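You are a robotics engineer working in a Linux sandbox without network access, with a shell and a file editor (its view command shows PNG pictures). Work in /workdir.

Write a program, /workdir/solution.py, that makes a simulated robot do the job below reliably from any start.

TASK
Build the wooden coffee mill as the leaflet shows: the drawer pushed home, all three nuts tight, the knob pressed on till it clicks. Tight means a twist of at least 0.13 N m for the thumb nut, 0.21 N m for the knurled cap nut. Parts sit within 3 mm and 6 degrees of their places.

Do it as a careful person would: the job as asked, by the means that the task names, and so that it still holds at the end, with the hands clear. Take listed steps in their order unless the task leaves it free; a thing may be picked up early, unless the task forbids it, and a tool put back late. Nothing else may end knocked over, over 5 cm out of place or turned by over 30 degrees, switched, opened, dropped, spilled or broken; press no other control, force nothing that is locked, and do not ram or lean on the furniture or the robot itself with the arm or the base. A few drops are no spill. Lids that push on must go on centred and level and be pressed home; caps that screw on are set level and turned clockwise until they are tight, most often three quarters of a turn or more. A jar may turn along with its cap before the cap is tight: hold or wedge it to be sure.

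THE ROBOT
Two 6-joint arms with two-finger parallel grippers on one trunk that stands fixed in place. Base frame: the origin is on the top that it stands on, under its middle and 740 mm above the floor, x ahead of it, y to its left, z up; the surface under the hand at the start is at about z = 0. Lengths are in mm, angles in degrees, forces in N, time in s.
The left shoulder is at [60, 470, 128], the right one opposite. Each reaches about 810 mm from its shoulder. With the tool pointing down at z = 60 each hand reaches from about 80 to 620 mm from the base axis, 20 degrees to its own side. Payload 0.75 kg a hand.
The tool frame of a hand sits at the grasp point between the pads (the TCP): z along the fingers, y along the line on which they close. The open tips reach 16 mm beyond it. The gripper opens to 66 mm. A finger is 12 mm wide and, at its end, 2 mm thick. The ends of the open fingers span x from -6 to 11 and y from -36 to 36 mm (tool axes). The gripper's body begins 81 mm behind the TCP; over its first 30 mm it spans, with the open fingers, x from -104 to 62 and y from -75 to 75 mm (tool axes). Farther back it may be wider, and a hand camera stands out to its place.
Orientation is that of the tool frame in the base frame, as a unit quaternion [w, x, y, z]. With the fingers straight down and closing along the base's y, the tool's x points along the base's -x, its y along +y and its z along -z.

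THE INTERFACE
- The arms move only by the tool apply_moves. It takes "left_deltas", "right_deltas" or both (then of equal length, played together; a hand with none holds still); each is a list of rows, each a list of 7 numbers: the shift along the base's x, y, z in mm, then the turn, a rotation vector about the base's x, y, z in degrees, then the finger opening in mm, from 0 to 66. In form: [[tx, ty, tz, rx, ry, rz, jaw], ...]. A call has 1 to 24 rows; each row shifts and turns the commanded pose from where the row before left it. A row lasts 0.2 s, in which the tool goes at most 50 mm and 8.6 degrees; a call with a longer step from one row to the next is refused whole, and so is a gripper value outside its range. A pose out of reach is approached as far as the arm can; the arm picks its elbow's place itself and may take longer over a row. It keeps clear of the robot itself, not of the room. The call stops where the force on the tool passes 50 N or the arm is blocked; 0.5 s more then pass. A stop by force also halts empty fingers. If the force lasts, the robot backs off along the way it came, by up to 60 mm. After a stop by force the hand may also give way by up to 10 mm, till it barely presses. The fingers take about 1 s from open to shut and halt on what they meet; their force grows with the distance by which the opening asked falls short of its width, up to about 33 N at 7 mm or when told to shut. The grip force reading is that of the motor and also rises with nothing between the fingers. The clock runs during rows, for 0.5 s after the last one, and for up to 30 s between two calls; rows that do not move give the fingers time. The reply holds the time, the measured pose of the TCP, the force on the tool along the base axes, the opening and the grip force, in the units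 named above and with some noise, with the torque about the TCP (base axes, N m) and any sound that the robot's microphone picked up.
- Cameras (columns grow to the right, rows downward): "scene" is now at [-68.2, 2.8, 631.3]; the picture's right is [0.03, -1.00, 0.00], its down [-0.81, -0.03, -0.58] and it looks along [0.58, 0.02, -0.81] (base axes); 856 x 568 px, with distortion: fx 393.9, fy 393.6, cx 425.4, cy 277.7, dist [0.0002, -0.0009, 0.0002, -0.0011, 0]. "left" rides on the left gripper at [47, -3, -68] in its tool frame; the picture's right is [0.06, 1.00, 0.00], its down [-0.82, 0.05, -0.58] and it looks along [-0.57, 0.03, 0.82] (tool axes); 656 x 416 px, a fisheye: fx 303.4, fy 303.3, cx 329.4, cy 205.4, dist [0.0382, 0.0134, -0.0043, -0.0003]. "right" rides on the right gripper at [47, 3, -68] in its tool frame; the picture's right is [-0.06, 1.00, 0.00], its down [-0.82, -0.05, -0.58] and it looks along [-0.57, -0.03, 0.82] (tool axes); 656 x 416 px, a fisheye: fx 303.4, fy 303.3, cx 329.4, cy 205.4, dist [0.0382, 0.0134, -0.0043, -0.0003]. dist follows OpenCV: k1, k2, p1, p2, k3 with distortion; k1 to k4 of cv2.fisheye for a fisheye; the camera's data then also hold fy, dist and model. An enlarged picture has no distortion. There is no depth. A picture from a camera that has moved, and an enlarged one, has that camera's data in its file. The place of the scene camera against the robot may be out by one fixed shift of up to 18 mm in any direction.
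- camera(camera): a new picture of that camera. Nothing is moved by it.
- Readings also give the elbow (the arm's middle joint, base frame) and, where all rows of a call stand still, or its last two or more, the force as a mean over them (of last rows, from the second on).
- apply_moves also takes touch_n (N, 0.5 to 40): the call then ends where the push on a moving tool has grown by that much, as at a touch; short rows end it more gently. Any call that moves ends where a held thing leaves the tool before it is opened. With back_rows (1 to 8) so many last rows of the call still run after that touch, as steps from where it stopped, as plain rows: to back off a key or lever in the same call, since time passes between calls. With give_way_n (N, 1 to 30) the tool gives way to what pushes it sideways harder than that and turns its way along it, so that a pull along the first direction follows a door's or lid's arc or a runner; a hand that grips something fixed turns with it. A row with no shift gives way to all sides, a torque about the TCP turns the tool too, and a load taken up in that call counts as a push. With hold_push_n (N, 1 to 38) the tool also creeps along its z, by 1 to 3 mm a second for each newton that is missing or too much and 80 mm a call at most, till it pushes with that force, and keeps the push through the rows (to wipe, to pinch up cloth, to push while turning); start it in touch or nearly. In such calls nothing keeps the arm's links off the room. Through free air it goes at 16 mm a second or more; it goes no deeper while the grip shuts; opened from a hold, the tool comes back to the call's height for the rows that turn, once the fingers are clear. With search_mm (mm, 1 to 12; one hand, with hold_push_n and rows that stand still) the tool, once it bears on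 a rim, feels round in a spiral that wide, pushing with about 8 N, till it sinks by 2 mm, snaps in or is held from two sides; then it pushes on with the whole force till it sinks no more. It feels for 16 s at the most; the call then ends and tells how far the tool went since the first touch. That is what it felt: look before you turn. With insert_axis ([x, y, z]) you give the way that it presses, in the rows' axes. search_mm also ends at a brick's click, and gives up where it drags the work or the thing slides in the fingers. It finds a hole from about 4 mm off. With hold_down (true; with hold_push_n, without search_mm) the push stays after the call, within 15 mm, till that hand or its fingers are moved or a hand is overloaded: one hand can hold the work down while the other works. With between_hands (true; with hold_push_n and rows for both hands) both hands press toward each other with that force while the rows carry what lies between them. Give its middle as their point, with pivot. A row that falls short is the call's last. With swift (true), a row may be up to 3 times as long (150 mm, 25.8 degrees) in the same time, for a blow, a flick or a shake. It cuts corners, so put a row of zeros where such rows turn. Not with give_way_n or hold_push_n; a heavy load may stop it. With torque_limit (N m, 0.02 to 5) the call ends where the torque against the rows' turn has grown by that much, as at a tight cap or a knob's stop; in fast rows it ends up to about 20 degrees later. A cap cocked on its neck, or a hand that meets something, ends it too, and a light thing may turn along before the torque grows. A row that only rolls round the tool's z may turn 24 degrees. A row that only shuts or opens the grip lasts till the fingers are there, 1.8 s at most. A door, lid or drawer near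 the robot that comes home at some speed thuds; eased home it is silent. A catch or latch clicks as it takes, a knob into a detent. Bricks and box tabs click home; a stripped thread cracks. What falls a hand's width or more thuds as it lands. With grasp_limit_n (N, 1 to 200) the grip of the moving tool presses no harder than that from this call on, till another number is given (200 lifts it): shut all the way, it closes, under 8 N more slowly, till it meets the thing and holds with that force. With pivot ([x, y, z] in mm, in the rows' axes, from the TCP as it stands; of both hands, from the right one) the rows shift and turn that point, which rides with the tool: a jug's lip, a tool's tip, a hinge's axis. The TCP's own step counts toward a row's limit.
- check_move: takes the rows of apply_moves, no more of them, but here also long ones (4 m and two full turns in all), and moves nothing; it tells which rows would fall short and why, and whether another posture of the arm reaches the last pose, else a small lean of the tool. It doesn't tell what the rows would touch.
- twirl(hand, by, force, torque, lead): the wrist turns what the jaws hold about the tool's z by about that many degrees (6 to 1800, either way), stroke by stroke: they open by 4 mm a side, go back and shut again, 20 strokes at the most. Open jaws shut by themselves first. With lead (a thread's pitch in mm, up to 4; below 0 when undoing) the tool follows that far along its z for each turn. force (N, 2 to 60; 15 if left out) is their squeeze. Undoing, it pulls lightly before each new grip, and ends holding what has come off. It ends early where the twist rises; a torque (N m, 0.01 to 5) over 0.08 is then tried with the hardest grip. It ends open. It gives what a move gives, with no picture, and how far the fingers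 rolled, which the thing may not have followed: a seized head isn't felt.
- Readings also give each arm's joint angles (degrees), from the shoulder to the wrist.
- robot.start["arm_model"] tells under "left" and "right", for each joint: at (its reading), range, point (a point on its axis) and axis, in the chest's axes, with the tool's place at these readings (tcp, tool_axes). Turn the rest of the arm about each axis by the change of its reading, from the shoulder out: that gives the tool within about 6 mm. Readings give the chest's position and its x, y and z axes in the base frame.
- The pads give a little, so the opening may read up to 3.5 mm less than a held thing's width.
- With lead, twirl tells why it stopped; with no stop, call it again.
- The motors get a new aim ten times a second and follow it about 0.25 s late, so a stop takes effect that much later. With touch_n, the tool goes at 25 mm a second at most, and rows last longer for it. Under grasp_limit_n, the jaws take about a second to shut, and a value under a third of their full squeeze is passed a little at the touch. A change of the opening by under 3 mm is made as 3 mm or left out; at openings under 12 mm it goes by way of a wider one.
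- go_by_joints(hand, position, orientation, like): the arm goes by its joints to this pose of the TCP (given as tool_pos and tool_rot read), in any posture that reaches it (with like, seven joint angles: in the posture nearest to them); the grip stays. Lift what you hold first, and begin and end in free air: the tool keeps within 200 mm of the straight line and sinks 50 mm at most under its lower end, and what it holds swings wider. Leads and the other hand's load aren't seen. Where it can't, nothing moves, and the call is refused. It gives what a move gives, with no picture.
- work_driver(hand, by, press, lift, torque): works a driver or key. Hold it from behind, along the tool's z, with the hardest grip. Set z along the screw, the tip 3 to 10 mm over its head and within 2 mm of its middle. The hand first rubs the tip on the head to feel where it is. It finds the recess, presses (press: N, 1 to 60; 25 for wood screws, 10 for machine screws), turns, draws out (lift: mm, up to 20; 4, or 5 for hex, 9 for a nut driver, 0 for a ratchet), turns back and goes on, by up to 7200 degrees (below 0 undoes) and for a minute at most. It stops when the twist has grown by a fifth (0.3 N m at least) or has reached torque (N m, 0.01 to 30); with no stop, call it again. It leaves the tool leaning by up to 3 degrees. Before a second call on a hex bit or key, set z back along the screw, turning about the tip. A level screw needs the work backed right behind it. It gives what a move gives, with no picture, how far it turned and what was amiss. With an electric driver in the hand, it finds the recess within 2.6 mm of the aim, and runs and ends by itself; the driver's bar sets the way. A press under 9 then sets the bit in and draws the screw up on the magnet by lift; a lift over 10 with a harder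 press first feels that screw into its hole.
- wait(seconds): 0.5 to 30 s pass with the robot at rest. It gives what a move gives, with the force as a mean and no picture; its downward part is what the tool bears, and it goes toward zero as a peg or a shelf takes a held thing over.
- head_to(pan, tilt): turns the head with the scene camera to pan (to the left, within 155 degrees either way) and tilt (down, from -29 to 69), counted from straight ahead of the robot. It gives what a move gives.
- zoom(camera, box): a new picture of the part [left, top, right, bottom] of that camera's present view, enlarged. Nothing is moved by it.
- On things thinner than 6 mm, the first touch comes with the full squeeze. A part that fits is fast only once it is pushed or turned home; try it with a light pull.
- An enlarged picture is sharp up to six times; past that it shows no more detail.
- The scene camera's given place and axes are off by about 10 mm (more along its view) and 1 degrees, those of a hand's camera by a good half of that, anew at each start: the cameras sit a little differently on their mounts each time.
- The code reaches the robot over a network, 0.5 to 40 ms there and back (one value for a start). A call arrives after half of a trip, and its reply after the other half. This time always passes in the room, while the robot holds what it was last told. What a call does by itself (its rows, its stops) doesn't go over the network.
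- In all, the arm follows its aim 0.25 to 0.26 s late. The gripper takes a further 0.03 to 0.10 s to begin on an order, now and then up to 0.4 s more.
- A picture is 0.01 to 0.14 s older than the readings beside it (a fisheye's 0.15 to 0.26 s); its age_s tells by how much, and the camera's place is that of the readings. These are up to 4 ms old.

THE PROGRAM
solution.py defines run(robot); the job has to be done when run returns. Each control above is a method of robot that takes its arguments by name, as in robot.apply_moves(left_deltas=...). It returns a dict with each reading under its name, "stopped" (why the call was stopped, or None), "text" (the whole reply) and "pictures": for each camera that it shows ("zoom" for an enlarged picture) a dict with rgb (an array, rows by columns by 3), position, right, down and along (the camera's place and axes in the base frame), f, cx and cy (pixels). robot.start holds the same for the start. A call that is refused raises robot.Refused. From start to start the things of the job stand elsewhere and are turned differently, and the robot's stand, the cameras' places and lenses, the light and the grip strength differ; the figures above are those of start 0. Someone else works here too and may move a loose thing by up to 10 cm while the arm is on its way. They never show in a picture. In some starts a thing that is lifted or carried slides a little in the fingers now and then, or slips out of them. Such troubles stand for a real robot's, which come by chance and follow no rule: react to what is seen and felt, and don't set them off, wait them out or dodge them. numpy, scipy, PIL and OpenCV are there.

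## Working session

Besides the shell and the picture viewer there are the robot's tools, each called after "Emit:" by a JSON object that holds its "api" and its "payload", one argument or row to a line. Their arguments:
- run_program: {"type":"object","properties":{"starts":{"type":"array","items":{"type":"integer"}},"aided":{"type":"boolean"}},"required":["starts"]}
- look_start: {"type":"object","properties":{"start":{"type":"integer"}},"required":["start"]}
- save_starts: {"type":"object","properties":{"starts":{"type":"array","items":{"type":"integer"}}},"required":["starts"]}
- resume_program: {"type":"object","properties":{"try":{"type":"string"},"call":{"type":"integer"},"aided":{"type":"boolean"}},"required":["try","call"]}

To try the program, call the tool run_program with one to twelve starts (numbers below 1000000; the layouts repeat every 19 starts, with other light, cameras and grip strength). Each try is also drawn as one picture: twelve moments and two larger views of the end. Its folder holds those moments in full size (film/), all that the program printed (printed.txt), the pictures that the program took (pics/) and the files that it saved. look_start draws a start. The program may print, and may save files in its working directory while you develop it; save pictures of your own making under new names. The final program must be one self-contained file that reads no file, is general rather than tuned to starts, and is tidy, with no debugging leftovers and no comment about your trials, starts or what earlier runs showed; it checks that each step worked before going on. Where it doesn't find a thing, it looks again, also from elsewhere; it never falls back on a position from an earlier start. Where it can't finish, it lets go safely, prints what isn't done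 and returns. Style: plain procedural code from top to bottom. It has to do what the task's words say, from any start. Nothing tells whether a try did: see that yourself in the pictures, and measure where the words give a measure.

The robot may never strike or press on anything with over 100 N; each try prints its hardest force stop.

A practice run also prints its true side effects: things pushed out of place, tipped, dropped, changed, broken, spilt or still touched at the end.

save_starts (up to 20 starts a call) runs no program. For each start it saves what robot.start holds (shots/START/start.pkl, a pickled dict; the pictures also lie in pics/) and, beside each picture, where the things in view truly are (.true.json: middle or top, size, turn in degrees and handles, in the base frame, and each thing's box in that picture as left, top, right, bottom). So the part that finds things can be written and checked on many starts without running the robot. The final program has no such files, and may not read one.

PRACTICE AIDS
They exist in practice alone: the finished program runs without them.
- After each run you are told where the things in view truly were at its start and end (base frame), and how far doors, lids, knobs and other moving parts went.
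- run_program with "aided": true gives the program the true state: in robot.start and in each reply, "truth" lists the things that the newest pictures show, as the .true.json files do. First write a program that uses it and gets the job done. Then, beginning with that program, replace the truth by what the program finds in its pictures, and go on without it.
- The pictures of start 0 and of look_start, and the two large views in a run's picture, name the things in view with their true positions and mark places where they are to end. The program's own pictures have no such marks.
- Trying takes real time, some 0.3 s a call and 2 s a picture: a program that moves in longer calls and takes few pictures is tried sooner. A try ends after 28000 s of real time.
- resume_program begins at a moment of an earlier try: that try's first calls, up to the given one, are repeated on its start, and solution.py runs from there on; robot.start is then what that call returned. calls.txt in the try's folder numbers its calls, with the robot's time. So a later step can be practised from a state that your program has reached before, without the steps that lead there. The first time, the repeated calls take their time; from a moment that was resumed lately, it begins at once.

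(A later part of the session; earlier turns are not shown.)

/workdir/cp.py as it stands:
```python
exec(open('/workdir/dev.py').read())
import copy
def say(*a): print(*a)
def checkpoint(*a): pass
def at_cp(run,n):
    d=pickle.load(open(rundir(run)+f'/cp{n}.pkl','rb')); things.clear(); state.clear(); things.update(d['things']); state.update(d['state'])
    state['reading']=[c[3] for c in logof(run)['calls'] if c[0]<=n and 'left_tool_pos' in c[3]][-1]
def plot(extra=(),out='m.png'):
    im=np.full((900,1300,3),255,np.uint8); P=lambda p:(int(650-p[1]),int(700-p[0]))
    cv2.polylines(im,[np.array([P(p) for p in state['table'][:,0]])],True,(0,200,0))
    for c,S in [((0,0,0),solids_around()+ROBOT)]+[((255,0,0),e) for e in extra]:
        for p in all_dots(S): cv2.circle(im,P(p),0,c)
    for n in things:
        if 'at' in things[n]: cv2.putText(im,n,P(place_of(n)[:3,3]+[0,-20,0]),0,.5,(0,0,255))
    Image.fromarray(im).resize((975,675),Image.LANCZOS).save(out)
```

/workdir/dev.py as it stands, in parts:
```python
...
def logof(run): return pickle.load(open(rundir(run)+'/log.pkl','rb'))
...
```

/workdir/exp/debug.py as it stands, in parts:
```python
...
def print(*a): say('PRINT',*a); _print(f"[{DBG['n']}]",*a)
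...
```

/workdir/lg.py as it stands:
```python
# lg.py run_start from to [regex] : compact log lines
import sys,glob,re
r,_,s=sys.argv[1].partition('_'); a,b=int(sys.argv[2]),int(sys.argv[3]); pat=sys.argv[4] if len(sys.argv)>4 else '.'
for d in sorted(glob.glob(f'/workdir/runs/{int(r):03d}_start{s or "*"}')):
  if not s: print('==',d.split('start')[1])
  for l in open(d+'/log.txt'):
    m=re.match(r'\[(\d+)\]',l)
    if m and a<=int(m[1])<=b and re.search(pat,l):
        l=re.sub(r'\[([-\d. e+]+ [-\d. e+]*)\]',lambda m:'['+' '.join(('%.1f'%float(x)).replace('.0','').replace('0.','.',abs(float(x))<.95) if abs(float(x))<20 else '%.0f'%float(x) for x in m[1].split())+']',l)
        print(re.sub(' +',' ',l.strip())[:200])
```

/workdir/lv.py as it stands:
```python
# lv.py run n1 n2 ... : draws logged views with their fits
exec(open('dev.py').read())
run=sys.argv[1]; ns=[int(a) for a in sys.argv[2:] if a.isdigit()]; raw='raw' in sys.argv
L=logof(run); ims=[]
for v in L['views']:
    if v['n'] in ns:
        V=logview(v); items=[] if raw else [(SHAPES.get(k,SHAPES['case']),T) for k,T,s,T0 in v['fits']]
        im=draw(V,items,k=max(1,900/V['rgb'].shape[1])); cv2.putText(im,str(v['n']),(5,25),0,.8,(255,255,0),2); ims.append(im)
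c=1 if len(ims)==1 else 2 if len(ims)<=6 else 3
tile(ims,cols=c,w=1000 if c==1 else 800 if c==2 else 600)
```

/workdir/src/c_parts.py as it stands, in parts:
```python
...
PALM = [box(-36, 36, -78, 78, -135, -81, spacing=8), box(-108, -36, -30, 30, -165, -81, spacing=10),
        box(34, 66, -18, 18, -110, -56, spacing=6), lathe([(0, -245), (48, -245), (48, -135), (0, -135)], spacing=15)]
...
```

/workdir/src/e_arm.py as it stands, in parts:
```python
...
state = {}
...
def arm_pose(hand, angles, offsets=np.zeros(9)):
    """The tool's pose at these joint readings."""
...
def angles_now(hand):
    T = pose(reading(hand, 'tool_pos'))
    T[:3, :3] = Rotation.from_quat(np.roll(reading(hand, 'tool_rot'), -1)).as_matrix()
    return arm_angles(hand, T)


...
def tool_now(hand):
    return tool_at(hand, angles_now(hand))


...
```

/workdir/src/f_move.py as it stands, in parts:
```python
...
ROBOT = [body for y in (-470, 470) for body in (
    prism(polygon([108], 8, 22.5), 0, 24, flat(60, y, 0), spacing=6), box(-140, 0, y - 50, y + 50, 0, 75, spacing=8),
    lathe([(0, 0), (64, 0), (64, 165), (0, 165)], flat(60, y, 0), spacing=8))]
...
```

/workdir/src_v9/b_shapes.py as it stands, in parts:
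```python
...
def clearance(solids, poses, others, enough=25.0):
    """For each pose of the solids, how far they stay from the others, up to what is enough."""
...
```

```bash
cd /workdir && grep -c "robot's body" runs/03[1-4]*/log.txt | grep -v ":0"; cat > t1.py <<'E'
exec(open('cp.py').read())
for run,cp,ns in (('34_6',320,(317,319,335,344,350,363,378,738)),('34_16',250,(249,270,291))):
    at_cp(run,cp); calls={c[0]:c for c in logof(run)['calls']}
    for n in ns:
        state['reading']=calls[n][3]; h='left'; T=arm_pose(h,angles_now(h)); T2=tool_now(h)
        print(run,n,angles_now(h).round(),T[:3,3].round(),[[int(clearance([b],T[None],[r],99.)[0]) for b in PALM] for r in (ROBOT[5],ROBOT[3],ROBOT[6],ROBOT[7])], '|',[l for l in calls[n][3].get('text','').split('\n') if 'body' in l])
E
python3 t1.py; python3 lg.py 34_6 378 384
```

```text
runs/032_start14/log.txt:15
runs/033_start14/log.txt:2
runs/034_start16/log.txt:3
runs/034_start6/log.txt:7
34_6 317 [-21. -16. 143.   2.  51. -45.] [211. 420.  40.] [[18, 99, 35, 44], [96, 99, 70, 99], [99, 99, 99, 99], [99, 99, 99, 99]] | []
34_6 319 [-21. -15. 143.   2.  51. -45.] [212. 419.  37.] [[20, 99, 37, 45], [93, 99, 67, 99], [99, 99, 99, 99], [99, 99, 99, 99]] | []
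34_6 335 [-24. -17. 142.   4.  54.  86.] [211. 414.  48.] [[15, 68, 79, 47], [99, 99, 92, 99], [99, 99, 99, 99], [99, 99, 99, 99]] | []
34_6 344 [-21. -21. 138.   3.  62. -86.] [213. 421.  77.] [[14, 74, 75, 63], [99, 99, 99, 99], [99, 99, 99, 99], [99, 99, 99, 99]] | []
34_6 350 [-21. -17. 142.   3.  55. -89.] [212. 420.  50.] [[15, 71, 77, 49], [99, 99, 87, 99], [99, 99, 99, 99], [99, 99, 99, 99]] | []
34_6 363 [ -7.  -4. 140. -11.  53. 143.] [209. 421.  20.] [[23, 35, 99, 63], [75, 84, 84, 99], [99, 99, 99, 99], [99, 99, 99, 99]] | []
34_6 378 [-40.  -3. 141.  18.  52.  46.] [212. 408.  19.] [[21, 98, 75, 65], [66, 78, 68, 99], [99, 99, 99, 99], [99, 99, 99, 99]] | []
34_6 738 [-86.  49.  63.   3.  68.  39.] [107. -37.  19.] [[99, 99, 99, 99], [99, 99, 99, 99], [20, 33, 56, 76], [16, 62, 88, 65]] | []
34_16 249 [-47. -13. 141.  19.  50. -94.] [217. 375.  45.] [[23, 91, 83, 58], [88, 99, 70, 99], [99, 99, 99, 99], [99, 99, 99, 99]] | []
34_16 270 [-13. -16. 145. -18.  45.  68.] [222. 387.  41.] [[15, 99, 48, 46], [86, 99, 56, 99], [99, 99, 99, 99], [99, 99, 99, 99]] | []
34_16 291 [-17.   3. 135. -14.  53. 137.] [224. 380.  17.] [[49, 74, 99, 93], [80, 92, 99, 99], [99, 99, 99, 99], [99, 99, 99, 99]] | []
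[378] move left 4 cmd [-.1 .7 -3.6] got [0 0 0] at [205 409 24] F [1.2 -1.2 5.5] gap 39.9
[380] move left 3 cmd [0 0 0] got [0 -.1 .1] at [205 409 24] F [-3.7 2.1 .1] gap 24.6 {'grasp_limit_n': 200}
[381] move left 5 cmd [2.1 -1.1 31] got [1.1 .5 29] at [206 409 52] F [1.3 .1 -9.2] gap 24.6
[382] fit bridge share 0.49 moved [-.4 -.2 .5 -1.4 -.3 -.1] 0.3s
[383] move left 19 cmd [97 -310 175] got [103 -312 176] at [309 97 228] F [-9.6 13.6 -7.5] gap 24.6
```

```bash
cd /workdir && python3 lv.py 34_10 634 641 642 645 647 652; python3 lg.py 34_15 90 200 | cut -c1-150 | grep -v "fit mix" | head -130
```

```text
[90] move right 4 cmd [-.5 -1.4 -3] got [.4 -.8 -1.1] at [29 -223 19.4] F [-.2 2.5 16] gap 19.7
[91] move right 4 cmd [.3 -.7 -3] got [-0 .1 -.5] at [29 -223 18.9] F [-.8 -.1 22] gap 19.7
[94] move right 3 cmd [0 0 0] got [.2 .1 -0] at [29 -223 18.9] F [.9 -1.7 -1.7] gap 29.8
[95] move right 7 cmd [-0 1.8 47] got [-.7 1 43] at [29 -222 62] F [.5 -.1 -6.9] gap 29.8
[95] aside ring 1.0176956553397625 ['right']
[96] move right 7 cmd [52 134 21] got [49 137 24] at [77 -85 86] F [-.5 -8.9 -2.5] gap 59.8
[97] fit ring share 0.36 moved [-.9 .4 1.1 0 0 -4.1] 0.4s
[97] lugs 40.5 2.1
[97] PRINT Trying again, as the ring is turned otherwise than it seemed.
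[97] CHECKPOINT failed resume at 96 174.2
[98] move right 7 cmd [124 -31 155] got [126 -28 148] at [203 -113 234] F [.5 .9 -5.3] gap 59.8
[99] move right 3 cmd [0 0 0] got [.1 .3 .4] at [203 -113 234] F [-.2 0 -6.3] gap 65.7
[101] move right 6 cmd [-129 2.4 -95] got [-126 .1 -85] at [77 -113 149] F [.3 1 3.6] gap 65.7
[102] fit ring share 0.36 moved [.7 -.2 -.2 0 -.1 .6] 0.4s
[102] lugs 0.0 3.0
[102] aside ring 1.2102321663503426 ['right']
[103] move right 16 cmd [6.8 22 -63] got [3.8 22 -64] at [81 -90 85] F [.3 -1.6 3.3] gap 59.8
[104] fit ring share 0.34 moved [.1 -.7 .1 .1 .3 -1.2] 1.4s
[104] lugs 0.0 3.4
[105] move right 4 cmd [-.7 .4 -37] got [-.8 1.6 -36] at [80 -89 48] F [-1 1.6 5.1] gap 59.8
[106] fit ring share 0.33 moved [.3 .1 -.2 -0 -0 .5] 1.2s
[106] lugs 0.0 3.5
[107] move right 5 cmd [2.3 -1.3 -12] got [2.9 -1.7 -12.5] at [83 -90 36] F [-.1 1.4 4.1] gap 59.8
[108] move right 5 cmd [-3.2 .5 -7.1] got [-1.5 .2 -6] at [81 -90 30] F [.3 1.9 4.2] gap 59.8
[109] move right 4 cmd [1 .2 -3] got [.1 .8 -3.2] at [82 -89 27] F [-.6 1.9 4.1] gap 59.8
[110] move right 3 cmd [0 0 0] got [0 -.2 -.5] at [82 -90 26] F [-.1 3.8 6] gap 45.4 {'grasp_limit_n': 200}
[111] move right 5 cmd [.8 5.8 40] got [.8 -.3 27] at [82 -90 53] F [-.3 0 -8.5] gap 45.4
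[112] fit ring share 0.32 moved [.1 .5 .2 .1 .1 .9] 1.7s
[112] lugs 0.0 3.1
[114] move right 25 cmd [230 -263 -17.9] got [234 -255 -3.1] at [316 -345 50] F [1.2 -.5 3.6] gap 45.4
[115] move right 5 cmd [-.2 1.8 -12] got [-.1 1.6 -12.8] at [316 -343 38] F [0 1 2.9] gap 45.4
[116] move right 5 cmd [0 -.6 -9.9] got [-.5 -.4 -10.2] at [316 -344 27] F [.5 .7 1.8] gap 45.4
[117] move right 4 cmd [.5 .2 -3] got [.2 -.1 -1.2] at [316 -344 26] F [-.6 -.1 13.7] gap 45.4
[118] move right 3 cmd [.3 -.1 -2.7] got [.3 .3 -1] at [316 -344 25] F [-3.9 -.5 17.5] gap 45.4
[119] move right 3 cmd [1.2 .3 -0.9] got [.4 .4 -1.1] at [317 -343 24] F [-4.8 -1.6 16.1] gap 45.4
[121] move right 3 cmd [0 0 0] got [-0 0 .1] at [317 -343 24] F [-2.9 -.7 -1.9] gap 55.4
[122] move right 7 cmd [2.6 -.8 48] got [.8 -.6 43] at [317 -344 67] F [-.3 -.8 -6.3] gap 55.4
[122] slide [210 -45] -63.48866267025034 from [237 -43] -93.48866267025035 1.682427642711227 ['right']
[123] move right 16 cmd [-82 324 91] got [-82 324 91] at [236 -19.8 159] F [-6.4 -15.8 -3.1] gap 65.9
[124] fit case share 0.31 moved [-1.1 -0 1.9 -0 .2 .2] 1.6s
[125] move right 4 cmd [.2 -14.8 -24] got [1.7 -13.9 -33] at [238 -34 125] F [6 19.8 2.2] gap 65.9
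[126] fit case share 0.31 moved [.5 -.5 -.7 -0 -.2 -.2] 1.5s
[127] move right 5 cmd [-1.4 -.6 -12.1] got [-.5 -1.7 -12] at [237 -35 113] F [7.6 18.3 1.6] gap 65.9
[128] move right 5 cmd [-.4 -1.6 -9] got [-.2 -2.6 -7.5] at [237 -38 106] F [5.9 16.3 .2] gap 65.9
[129] move right 4 cmd [-1.1 .4 -5.9] got [-.9 .9 -1.9] at [236 -37 104] F [3.3 10.7 1.7] gap 65.9
[130] move right 3 cmd [1.9 -1.6 -3] got [-.1 -.2 -1.5] at [236 -37 103] F [.9 3.6 0] gap 65.9
[131] move right 3 cmd [0 0 0] got [.4 -.2 -.1] at [236 -37 102] F [3.3 11.6 6.5] gap 51.9 {'grasp_limit_n': 200}
[132] move right 4 cmd [-14.8 -.5 4] got [-8.4 -1.6 2.3] at [228 -39 105] F [7.3 19 3.1] gap 50.8
[133] move right 6 cmd [-19.9 -1 -.5] got [-1.7 -7.9 .6] at [226 -47 105] F [11.3 14.3 4.3] gap 45.8
[134] STOPPED apply_moves stopped in row 5 (right hand): the held thing left the tool; the commanded pose is now the measured one
[134] TEXT stopped in row 5 (right hand): the held thing left the tool; the commanded pose is now the measured one
[136] PRINT Trying again, as the case slipped from the fingers.
[136] CHECKPOINT failed resume at 136 241.7
[138] move right 3 cmd [0 0 0] got [0 0 0] at [188 -36 106] F [-.2 -3.4 -2.5] gap 12.0
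[139] move right 8 cmd [-8 12.2 47] got [-5.6 13.1 52] at [182 -23 158] F [-2.6 -15 -4.2] gap 12.0
[140] move right 10 cmd [-13.6 -94 74] got [-16.2 -88 75] at [166 -111 233] F [1.7 10.1 4] gap 12.0
[141] move right 3 cmd [0 0 0] got [-.4 0 -.3] at [165 -111 232] F [1.6 7.1 2.4] gap 65.5
[142] slide [210 -45] -62.94153130798484 from [218 -37] -92.94153130798485 1.6621260323044316 ['right']
[143] move right 7 cmd [52 100 -73] got [53 96 -73] at [218 -15.7 159] F [-5.9 -17.5 -5] gap 65.5
[144] fit case share 0.30 moved [-1.5 -.1 1.8 .1 .1 .1] 0.9s
[145] move right 4 cmd [-2.3 -11.5 -24] got [-2.1 -9.8 -33] at [216 -25 126] F [5.8 17.1 1.5] gap 65.5
[146] fit case share 0.28 moved [.5 .2 -.5 .1 -.2 -.1] 0.5s
[147] move right 5 cmd [1.4 -2.8 -11.6] got [1.3 -3.4 -10.4] at [217 -29 116] F [4.4 15.8 1] gap 65.5
[148] move right 5 cmd [-1.4 -1.4 -9.9] got [-1.1 -1.7 -11.7] at [216 -31 104] F [6.3 17.2 1.2] gap 65.5
[149] move right 3 cmd [.4 -1.2 -2.1] got [-.1 -1 -1.8] at [216 -32 102] F [5.1 17.9 -.4] gap 65.5
[150] move right 3 cmd [0 0 0] got [.1 -.1 -0] at [216 -32 102] F [5.6 16.5 .4] gap 51.9 {'grasp_limit_n': 200}
[151] move right 4 cmd [-5 -3.8 -0] got [-1.1 -5.1 2.8] at [215 -37 105] F [5.1 16.4 1.5] gap 52.5
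[152] move right 5 cmd [-6.3 -3 -.2] got [.2 -3.5 -.3] at [215 -40 105] F [7 16.6 1.8] gap 51.0
[153] move right 3 cmd [-7.8 -.6 -.2] got [-1.6 -1.1 1.8] at [214 -41 106] F [8.6 13.7 0] gap 51.0
[154] move right 3 cmd [-6.2 .5 -.1] got [-4.8 -.3 .8] at [209 -42 107] F [10.5 18.6 1.8] gap 50.8
[156] move right 3 cmd [0 0 0] got [0 0 0] at [209 -41 107] F [-.3 -1.9 -.9] gap 60.9
[157] move right 13 cmd [-14.5 19 86] got [-12.6 19.7 91] at [196 -22 198] F [-3.3 -15.8 -5.8] gap 60.9
[158] move right 10 cmd [-9.9 -98 33] got [-12.1 -93 34] at [184 -115 232] F [3.2 10.3 4.5] gap 60.9
[159] move right 3 cmd [0 0 0] got [.8 -.1 .1] at [185 -115 233] F [2.3 1.6 1.7] gap 65.9
[160] slid [-0 10.2 -1.4 -.1 -.3 -25] pitch 15.0
[160] slide [195 -45] -58.114645520031814 from [210 -35] -88.11464552003181 1.4311080439893604 ['right']
[161] move right 8 cmd [23 106 -73] got [24 101 -74] at [209 -13.8 159] F [-4.3 -17.8 -5.1] gap 65.9
[162] fit case share 0.32 moved [-1.3 -.6 1.7 -.1 .1 .3] 0.8s
[163] move right 4 cmd [-.2 -12.1 -24] got [-2.9 -11.8 -32] at [206 -26 126] F [4.9 18.4 1] gap 65.9
[164] fit case share 0.30 moved [.6 .1 -.6 .1 -.2 -.1] 0.7s
[165] move right 5 cmd [3.2 -1 -12.1] got [2.5 .2 -10.6] at [209 -25 116] F [3.4 17.6 1.7] gap 65.9
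[166] move right 5 cmd [-.9 -3.1 -9.8] got [-.7 -3.4 -11] at [208 -29 105] F [4.9 17.6 1.1] gap 65.9
[167] move right 4 cmd [.6 -1.3 -2.8] got [1.5 -1.5 -2.4] at [209 -30 102] F [4.9 16.9 .1] gap 65.9
[168] move right 3 cmd [0 0 0] got [-1.4 0 -.3] at [208 -30 102] F [4.1 14.7 .2] gap 51.9 {'grasp_limit_n': 200}
[169] move right 4 cmd [-8.5 -4.7 -.1] got [-.2 -8 2.9] at [208 -38 105] F [4.3 12.8 3.8] gap 49.1
[170] move right 5 cmd [-15.6 -2.9 -.5] got [-1.6 -5.1 1] at [206 -43 106] F [11.4 15.7 2.2] gap 44.9
[171] STOPPED apply_moves stopped in row 4 (right hand): the held thing left the tool; the commanded pose is now the measured one
[171] TEXT stopped in row 4 (right hand): the held thing left the tool; the commanded pose is now the measured one
[173] PRINT Trying again, as the case slipped from the fingers.
[173] CHECKPOINT failed resume at 173 311.8
[175] move right 3 cmd [0 0 0] got [.1 0 .1] at [179 -37 105] F [-.3 -1.6 -1] gap 12.0
[176] move right 8 cmd [-10.1 11.3 47] got [-7.6 12.1 51] at [172 -25 156] F [-1.4 -12.4 -4.5] gap 12.0
[177] move right 10 cmd [-8.7 -92 75] got [-11.7 -88 77] at [160 -113 233] F [1.9 10.1 4.7] gap 12.0
[178] move right 3 cmd [0 0 0] got [.4 -.3 -0] at [160 -113 233] F [2.4 10.2 4.8] gap 65.5
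[179] slide [195 -45] -57.5512049629595 from [209 -34] -87.55120496295949 1.4461011113615307 ['right']
[180] move right 7 cmd [47 103 -72] got [47 99 -74] at [208 -14.5 159] F [-5.3 -17.2 -6.1] gap 65.5
[181] fit case share 0.33 moved [-1.3 -.3 1.9 -.1 0 .1] 1.9s
[182] move right 4 cmd [-1.1 -9.6 -24] got [-.5 -8.1 -33] at [207 -23 126] F [5.6 18.8 2.2] gap 65.5
[183] fit case share 0.28 moved [.2 -.6 -.7 0 -.1 -.1] 1.3s
[184] move right 5 cmd [.4 -3.3 -11.6] got [-.3 -2 -12.1] at [207 -25 114] F [4.7 19 1.4] gap 65.5
[185] move right 5 cmd [1.3 -4.1 -8.4] got [.9 -4.6 -8.2] at [208 -29 106] F [5.1 17.6 .5] gap 65.5
[186] move right 4 cmd [-1.2 0 -3] got [.1 .1 -2.1] at [208 -29 104] F [4 18 .1] gap 65.5
[187] move right 3 cmd [-.6 -.6 -1.7] got [.1 -1.8 -2] at [208 -31 102] F [4.7 17.4 .9] gap 65.5
[188] move right 3 cmd [0 0 0] got [-.8 .1 .1] at [207 -31 102] F [4.1 12.1 .4] gap 52.1 {'grasp_limit_n': 200}
[189] move right 4 cmd [-7 -5.2 -.3] got [-3.8 -5.3 -1.8] at [203 -36 100] F [4.4 18.3 .3] gap 52.5
[190] move right 5 cmd [-9.3 -5 -.5] got [-12.9 -4.8 -.9] at [190 -41 99] F [4.6 19.1 1.4] gap 52.9
[192] move right 3 cmd [0 0 0] got [.2 0 -0] at [190 -41 99] F [-.1 -.8 -1.3] gap 63.0
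[193] move right 13 cmd [-14.9 19 86] got [-12.3 19.7 90] at [178 -21 189] F [-3.3 -15.8 -6.4] gap 63.0
[194] move right 10 cmd [-7.9 -99 42] got [-10.7 -95 43] at [167 -116 232] F [3.2 8.6 4.7] gap 63.0
[195] move right 3 cmd [0 0 0] got [.9 -.1 -.1] at [168 -117 232] F [2.3 9.3 3.2] gap 65.9
[196] slid [-3.3 5.4 -1 -.3 -.1 -11] pitch 15.0
[196] slide [192 -40] -53.586423702255914 from [192 -40] -68.58642370225591 0.6338871595538924 ['right']
[197] move right 9 cmd [15.5 100 -72] got [15.2 97 -72] at [183 -19.9 160] F [-4.2 -15.6 -4.8] gap 65.9
[198] fit case share 0.35 moved [-1.3 -.3 1.5 0 -0 .1] 1.2s
[199] move right 4 cmd [4.4 -11.8 -26] got [2.9 -8.8 -34] at [186 -29 126] F [3.6 17.6 2.2] gap 65.9
[200] fit case share 0.31 moved [.7 -0 -.6 .1 -.3 -0] 0.4s
```

View /workdir/m.png

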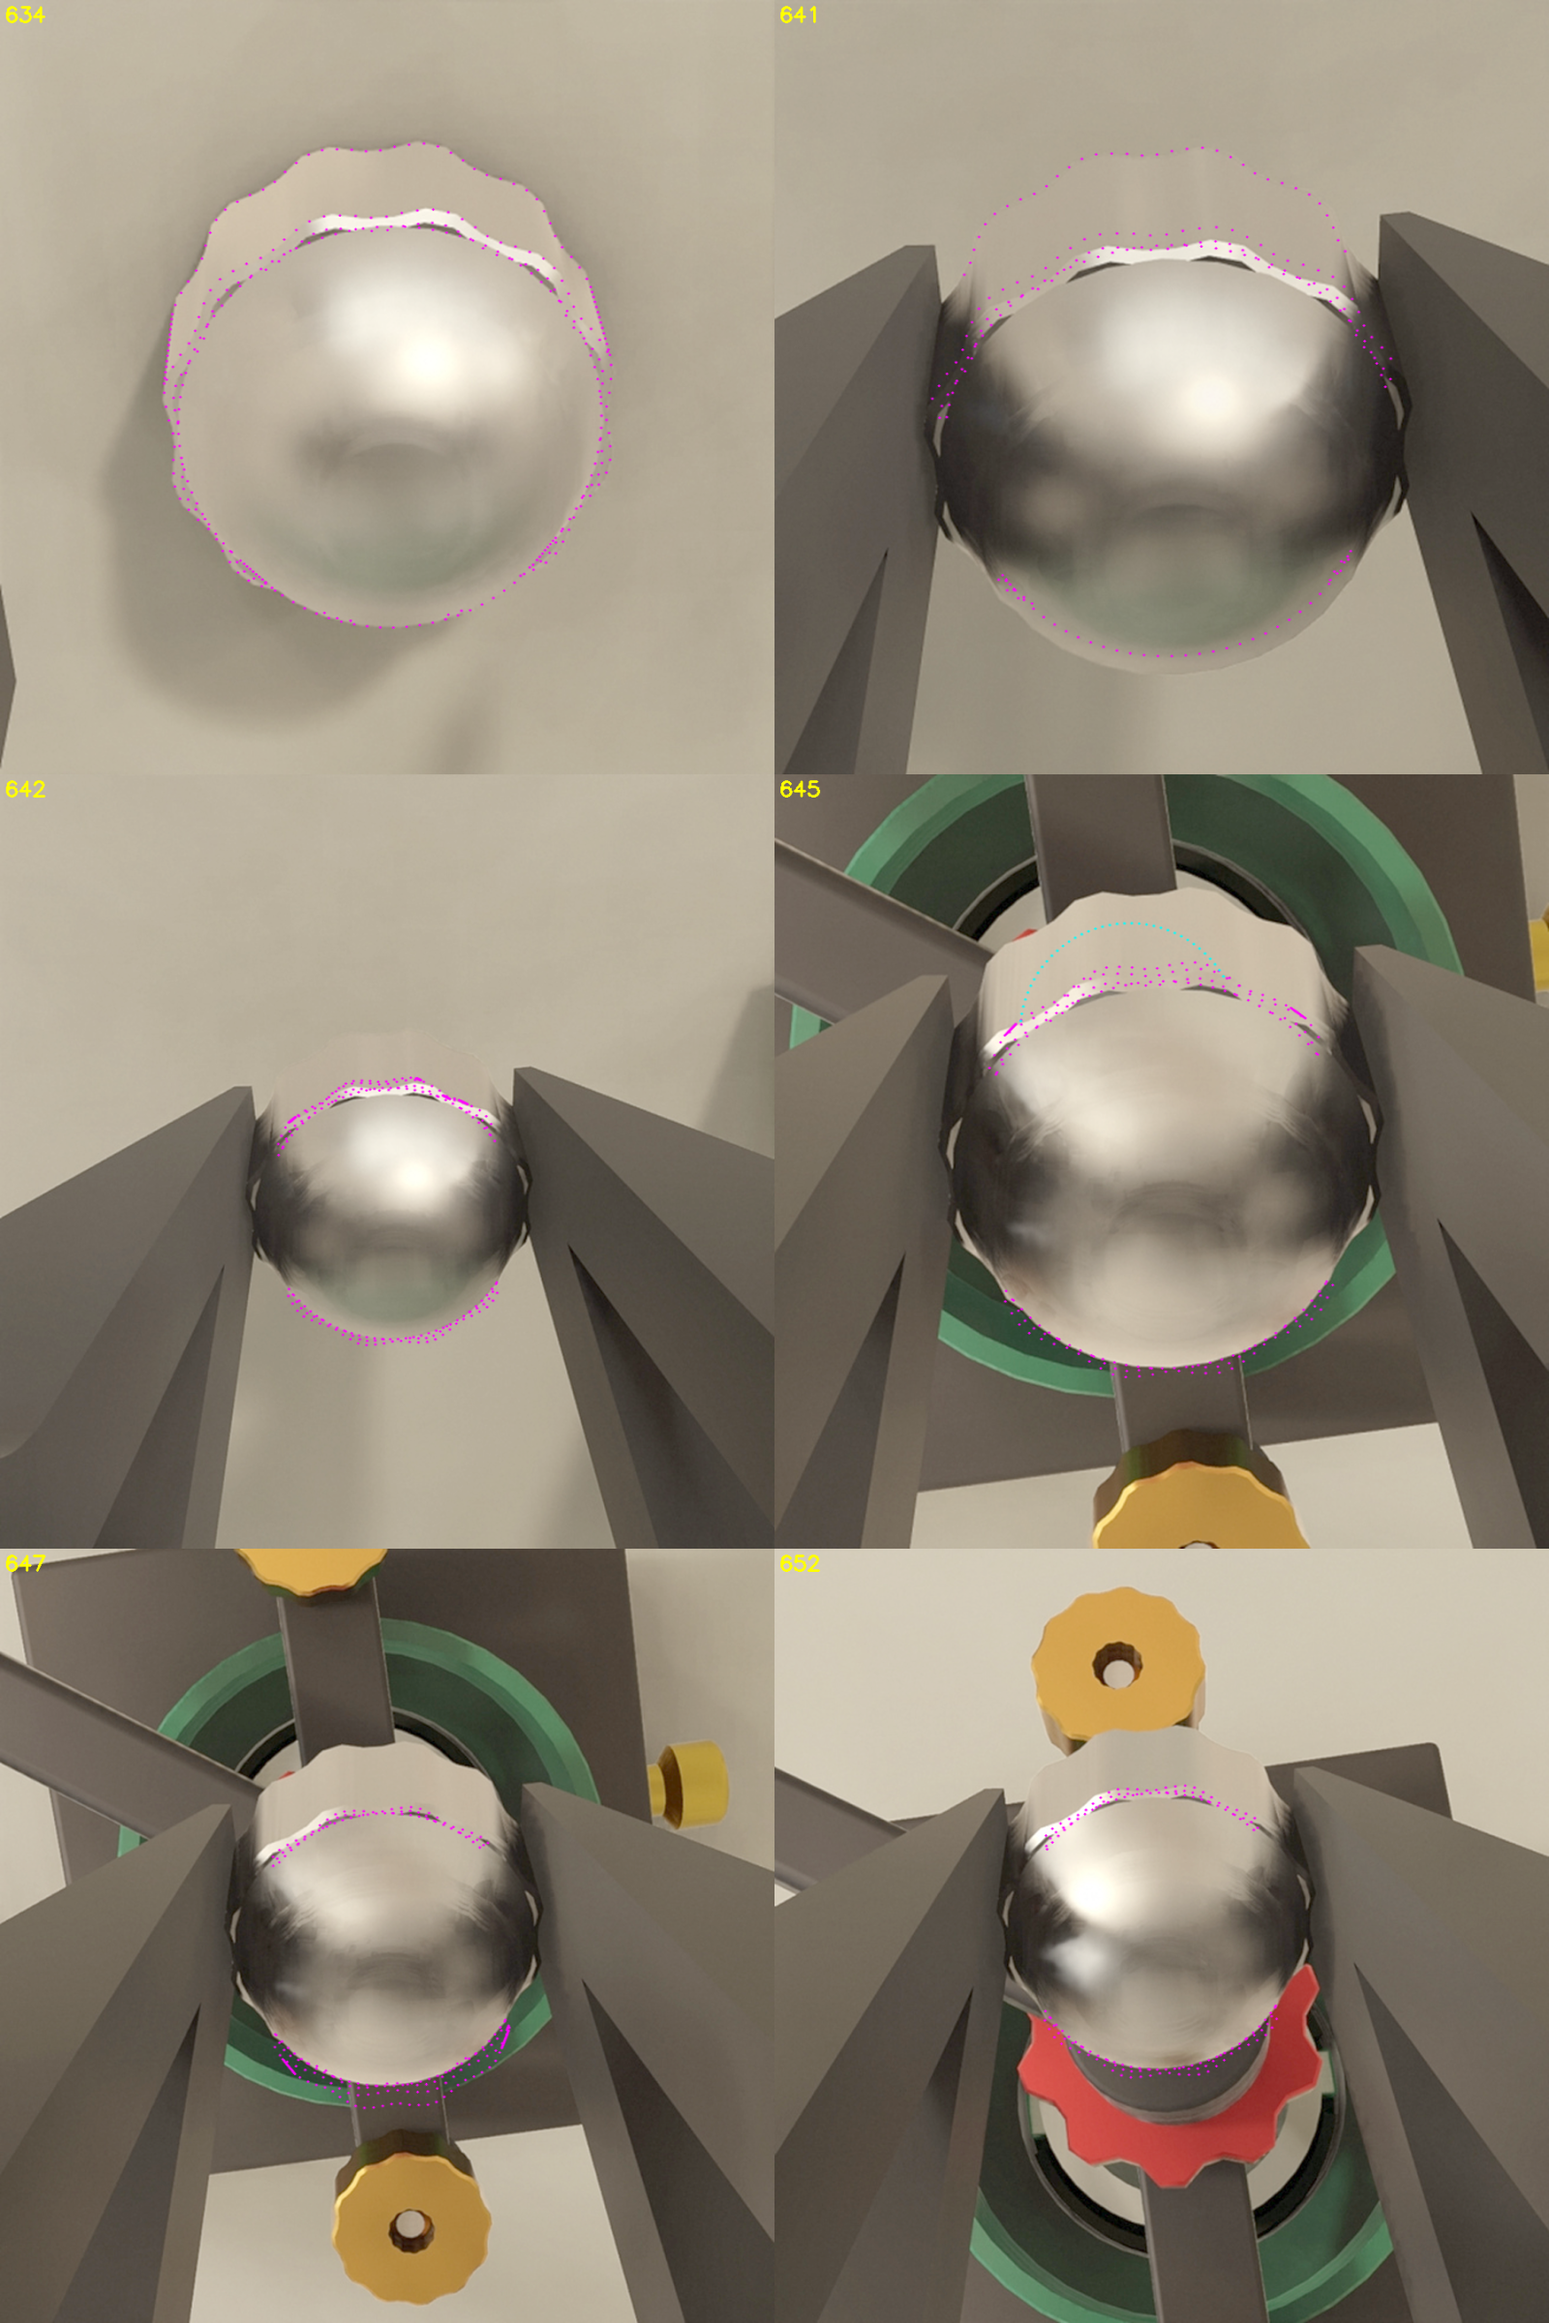

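```bash
cd /workdir && python3 lg.py 34_ 0 3000 "twists|pressed|snap|crack" | cut -c1-110 | tr '\n' ';' | sed 's/==/\n==/g' | cut -c1-600; echo; python3 lg.py 34_15 556 600 | cut -c1-130 | grep -v "fit mix" | head -40; python3 lg.py 34_9 228 262 | cut -c1-130| grep -v "fit mix" | head -40
```

```text
== 1;[517] twists [0 28 45];[642] twists [0 17 33 47];[873] twists [0 3 38 41 61];[974] TEXT heard: snap;[974] pressed 16 [-.4 .1 -1.1 -.3 0 -.1];
== 10;[413] twists [0 39];[519] twists [0 30 46];[844] twists [0 18 22 28 29 34 39 44];[916] TEXT heard: snap;[919] pressed 4 [-.3 -.2 -0 -.1 .1 -0];
== 11;[526] twists [0 11 -2 21 36];[637] twists [0 11 -5 23 42];[876] twists [0 1 2 28 37 49];[949] TEXT heard: snap;[951] pressed 4 [0 0 0 0 0 0];
== 14;[446] twists [0 20 34];[549] twists [0 35];[814] twists [0 36 49];[887] TEXT heard: snap;[889] pressed 4 [0 -.1 -.2 0 -0 0];
== 15;[519] twists [0 26 47];[679] twists [0 10 -1 12 36];[937] twists [0 25 40 36 14 26 23 27 26 34 30 12 1 12 38 40 44];[1040] TEXT heard: snap;[1040] pressed 16 [-.1 -.4 -1.3 -.3 -0 -0];
== 16;[999] twists [0 51];[1110] twists [0 34];[1333] twists [0 23 44];[1468] TEXT heard: snap;[1468] pressed 20 [-.5 .8 -1.5 .4 .1 -0];
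== 17;[463] twists [0 35];[574] twists [0 21 41];[795] twists [0 13 36 36 19 8 34 51];[840] TEXT heard: snap;
== 18;[556] twists [0 14 4 22 41];[669] twists [0 -4 27 42];[931] twists [0 31 21 2 8 38 48];[1025] TEXT heard: snap;[1025] pressed 28 [-.4 1.5 -1.9 .2 .1 .2];
== 4;[406] twists [0 24 39];[532] twists [0 48];[755] twists [0 24 40 29 15 19 46];[832] TEXT heard: snap;[832] pressed 24 [-.3 -1.1 -1.4 -.3 0 0];
== 5;[414] twists [0 33];[523] twists [0 14 16 36];
== 6;[498] twists [0 49];[624] twists [0 26 32 49];[908] twists [0 8 10 12 11 19 12 14 17 19 35 42];[988] TEXT heard: snap;[990] pressed 4 [-.1 0 -0 0 0 0];
== 9;[522] twists [0 16 33];[636] twists [0 28 13 7 41];[857] twists [0 10 15 8 27 50];[937] TEXT heard: snap;[937] pressed 24 [-.3 -.2 -2.4 -.1 .2 -0];

[556] move right 5 cmd [-1.4 1.1 -11.9] got [-.2 1.7 -12.1] at [46 -134 31] F [-.5 1.4 4.4] gap 35.9
[557] move right 5 cmd [-.4 -.6 -7.8] got [0 -.3 -7.8] at [46 -134 23] F [-1 1.1 3.9] gap 35.9
[558] move right 4 cmd [.1 -.4 -3.1] got [-.6 -1.1 -3.9] at [45 -135 19] F [-.3 0 4.8] gap 35.9
[559] move right 3 cmd [0 0 0] got [.1 .1 -.5] at [45 -135 18.5] F [0 .5 4.8] gap 20.4 {'grasp_limit_n': 200}
[560] move right 5 cmd [.2 6.2 38] got [-.3 1.3 29] at [45 -134 47] F [.2 1.1 -7] gap 20.4
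[561] fit thumb nut share 0.11 moved [.1 2.2 -1.6 -.4 -.5 4.6] 0.3s
[562] fit thumb nut share 0.10 moved [-1.2 -6.3 -9.5 -30 2.8 3] 0.8s
[562] PRINT Trying again, as the thumb nut 2 does not sit in the fingers as it should.
[562] CHECKPOINT failed resume at 560 919.8
[563] move right 4 cmd [.4 -.7 23] got [.1 .3 24] at [45 -134 71] F [-.4 -.6 -7.6] gap 20.4
[564] move right 4 cmd [14.8 -20 -35] got [12.4 -16 -27] at [58 -150 44] F [-.8 5.4 1.6] gap 20.4
[565] move right 5 cmd [2.4 -2.3 -15.8] got [3.5 -1.9 -13.9] at [61 -151 30] F [-.9 1.2 4.6] gap 20.4
[566] move right 5 cmd [-3 .7 -10.3] got [-1.2 .4 -9.6] at [60 -151 21] F [.9 1.8 4.3] gap 20.4
[567] move right 4 cmd [.4 1.3 -2.9] got [0 -.6 -2.4] at [60 -152 18.3] F [-.2 -6.5 9.9] gap 20.4
[568] move right 3 cmd [-.2 -.3 -3.3] got [-.1 1.6 -1.4] at [60 -150 16.9] F [.4 -6.9 16.5] gap 20.4
[569] move right 3 cmd [-0 -.9 -1.5] got [-.1 0 -.1] at [60 -150 16.8] F [.1 -3 21] gap 20.4
[572] move right 3 cmd [0 0 0] got [3.3 -.1 .2] at [63 -150 17] F [2 -3.4 -.3] gap 30.0
[573] move right 7 cmd [-.4 1.9 48] got [-3.8 .7 43] at [59 -149 60] F [0 .5 -7.2] gap 30.2
[574] move right 8 cmd [109 28 175] got [111 36 174] at [170 -113 233] F [-.1 1.2 -6.4] gap 30.2
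[575] move right 3 cmd [0 0 0] got [.1 .1 .4] at [170 -113 234] F [-.9 1.5 -5.7] gap 65.9
[577] move right 6 cmd [-109 -55 -91] got [-112 -58 -86] at [58 -171 148] F [.2 9.1 .9] gap 65.9
[578] fit thumb nut share 0.31 moved [0 -.3 2 -.1 -.2 11.9] 0.4s
[578] ===== thumb nut 2 7.331156056935862e-05 right pitch 0.0
[579] move right 4 cmd [2.2 22 -73] got [3 22 -69] at [61 -149 79] F [.2 1.8 3] gap 35.9
[580] fit thumb nut share 0.31 moved [.3 .5 -.7 -.2 -.1 30] 0.5s
[581] move right 4 cmd [-2.9 .3 -37] got [-3.1 .1 -36] at [58 -149 43] F [.6 1.6 4.4] gap 35.9
[582] fit thumb nut share 0.30 moved [-.2 .4 -.2 -.1 -.1 30] 0.5s
[583] move right 5 cmd [1.8 .2 -12] got [1.3 .4 -11.6] at [60 -148 31] F [-1.1 1.5 3.6] gap 35.9
[584] move right 5 cmd [-.3 -.1 -8] got [.8 .8 -7.8] at [60 -148 23] F [.2 2 5.5] gap 35.9
[585] move right 4 cmd [-.9 -1 -3.1] got [-.9 -1.2 -2.5] at [59 -149 21] F [.3 1.3 4.7] gap 35.9
[586] move right 2 cmd [1.3 .7 -.8] got [-.4 .1 -1.4] at [59 -149 19.3] F [-.5 1.5 3] gap 35.9
[587] move right 3 cmd [0 0 0] got [.1 -.5 -.7] at [59 -149 18.6] F [-.4 -3.3 2.1] gap 20.2 {'grasp_limit_n': 200}
[588] move right 5 cmd [.5 5.7 37] got [1.2 .7 28] at [60 -149 46] F [-.9 -.4 -7.2] gap 20.2
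[589] fit thumb nut share 0.31 moved [-.9 .2 -.1 0 .5 -3.7] 0.3s
[591] move right 28 cmd [156 56 146] got [154 63 156] at [215 -85 202] F [1.3 1.8 4.1] gap 20.2
[593] fit thumb nut share 0.32 moved [0 0 .1 0 -.1 -.2] 0.3s
[594] move right 5 cmd [-.3 -2.4 -7.8] got [.8 -.6 -16.4] at [215 -86 185] F [4.4 11 3.5] gap 20.2
[595] move right 4 cmd [-1.8 -.7 -.2] got [-.6 0 -.8] at [215 -86 185] F [5 12.8 2.6] gap 20.2
[597] fit thumb nut share 0.32 moved [0 0 0 0 0 -.1] 0.2s
[598] move right 5 cmd [1.4 -1.5 -5.1] got [.3 -1.6 -4.9] at [215 -88 180] F [3.5 11.3 1.1] gap 20.2
[228] move left 3 cmd [7 -4.1 -23] got [5.8 -5 -21] at [194 339 126] F [-1.3 -.3 4.6] gap 26.0
[229] fit shaft share 0.23 moved [-0 -.2 -.3 0 .1 -0] 0.8s
[230] move left 5 cmd [2.9 -1.1 -11.6] got [3.7 -1.3 -12.3] at [198 337 114] F [-.7 -1.7 4] gap 26.0
[231] move left 5 cmd [2.8 -.9 -11.6] got [2.9 -1.8 -11.5] at [201 336 102] F [-.5 -.3 4.6] gap 26.0
[232] move left 5 cmd [1.1 -.7 -8.6] got [1.8 .2 -8.7] at [202 336 94] F [-1.3 -.8 5.2] gap 26.0
[233] move left 4 cmd [.4 -1.1 -2.9] got [.3 .4 -2.7] at [203 336 91] F [.6 -.5 4.4] gap 26.0
[234] move left 3 cmd [0 0 0] got [-0 0 -1.5] at [203 336 89] F [-1.3 1.3 2.8] gap 11.0 {'grasp_limit_n': 200}
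[235] move left 5 cmd [1.6 -2.9 35] got [-.6 -1 30] at [202 335 120] F [1.8 -.7 -8] gap 11.0
[236] fit shaft share 0.13 moved [.4 .2 .4 .4 -.3 -.1] 1.0s
[237] fit shaft share 0.09 moved [6.3 -9.6 .1 .3 1 .2] 1.4s
[237] PRINT Trying again, as the shaft does not sit in the fingers as it should.
[237] CHECKPOINT failed resume at 235 412.6
[238] move left 4 cmd [-.4 .4 23] got [.1 -1.2 21] at [202 334 141] F [1.7 -1.8 -8.7] gap 11.0
[239] move left 9 cmd [-86 -126 -29] got [-81 -123 -28] at [121 211 113] F [-1.1 7.1 -1.8] gap 11.0
[240] move left 5 cmd [.5 5.5 -17.2] got [-.1 2.1 -11.6] at [121 213 101] F [-1.1 -.8 3.6] gap 11.0
[241] move left 5 cmd [.7 -1.6 -10.4] got [.8 -1.6 -11.5] at [121 211 90] F [-.5 -.9 3.2] gap 11.0
[242] move left 4 cmd [-.8 -.2 -3] got [.2 -1.2 -.3] at [122 210 90] F [-.7 5.7 10.7] gap 11.0
[243] move left 4 cmd [-1 1.1 -3.1] got [-.3 -.7 -.1] at [121 209 90] F [.1 5.7 14.2] gap 11.0
[246] move left 3 cmd [0 0 0] got [-.5 .5 -.1] at [121 210 89] F [-1.5 4.8 -1.5] gap 21.0
[247] move left 7 cmd [-3.6 9.2 46] got [-1.8 10.3 41] at [119 220 130] F [.6 -1.2 -6.4] gap 21.0
[248] move left 8 cmd [-4.4 14.5 51] got [-4.3 12.2 51] at [115 232 182] F [-.1 -1.7 -5.8] gap 21.0
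[249] move left 13 cmd [216 244 45] got [207 237 48] at [322 469 229] F [-5.7 -.4 -6] gap 21.0
[250] move right 15 cmd [-162 383 -14.3] got [-170 374 -17.2] at [150 -96 213] F [-1.5 -8.4 -4.3] gap 66.0
[252] move right 15 cmd [161 -383 14.2] got [171 -374 18.4] at [321 -470 232] F [8.3 .3 2.4] gap 66.0
[253] move left 13 cmd [-219 -206 -101] got [-211 -201 -99] at [111 267 130] F [1.4 -6.4 2.6] gap 21.0
[254] move left 3 cmd [0 0 0] got [-.7 -0 .3] at [110 267 130] F [-.3 -2.9 1.9] gap 65.5
[255] fit shaft share 0.32 moved [.8 1.9 1.4 .1 -.1 .4] 0.3s
[255] ===== shaft 0.5773454456611695 left pitch 15.0
[256] move left 4 cmd [6.8 -46 20] got [7.6 -43 17.4] at [118 225 148] F [-.5 7.1 -3.6] gap 25.5
[257] fit shaft share 0.30 moved [.2 .1 .2 -0 0 1.1] 0.7s
[258] move left 3 cmd [.6 -2.9 -27] got [2 -5.4 -21] at [120 219 126] F [.4 -.4 5] gap 25.5
[259] fit shaft share 0.28 moved [-0 -.3 -.2 0 -.1 -.1] 0.7s
[260] move left 5 cmd [-.6 -3.7 -11.5] got [-2.2 -4.9 -11.3] at [117 214 115] F [-.2 .2 4] gap 25.5
[261] move left 5 cmd [4.6 -1.3 -11.8] got [5.1 -1.1 -11.6] at [122 213 103] F [-.2 -2.1 4.5] gap 25.5
[262] move left 5 cmd [-2.9 -3.1 -9] got [-1.6 -2.5 -9] at [121 211 94] F [.2 -.6 5.3] gap 25.5
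```

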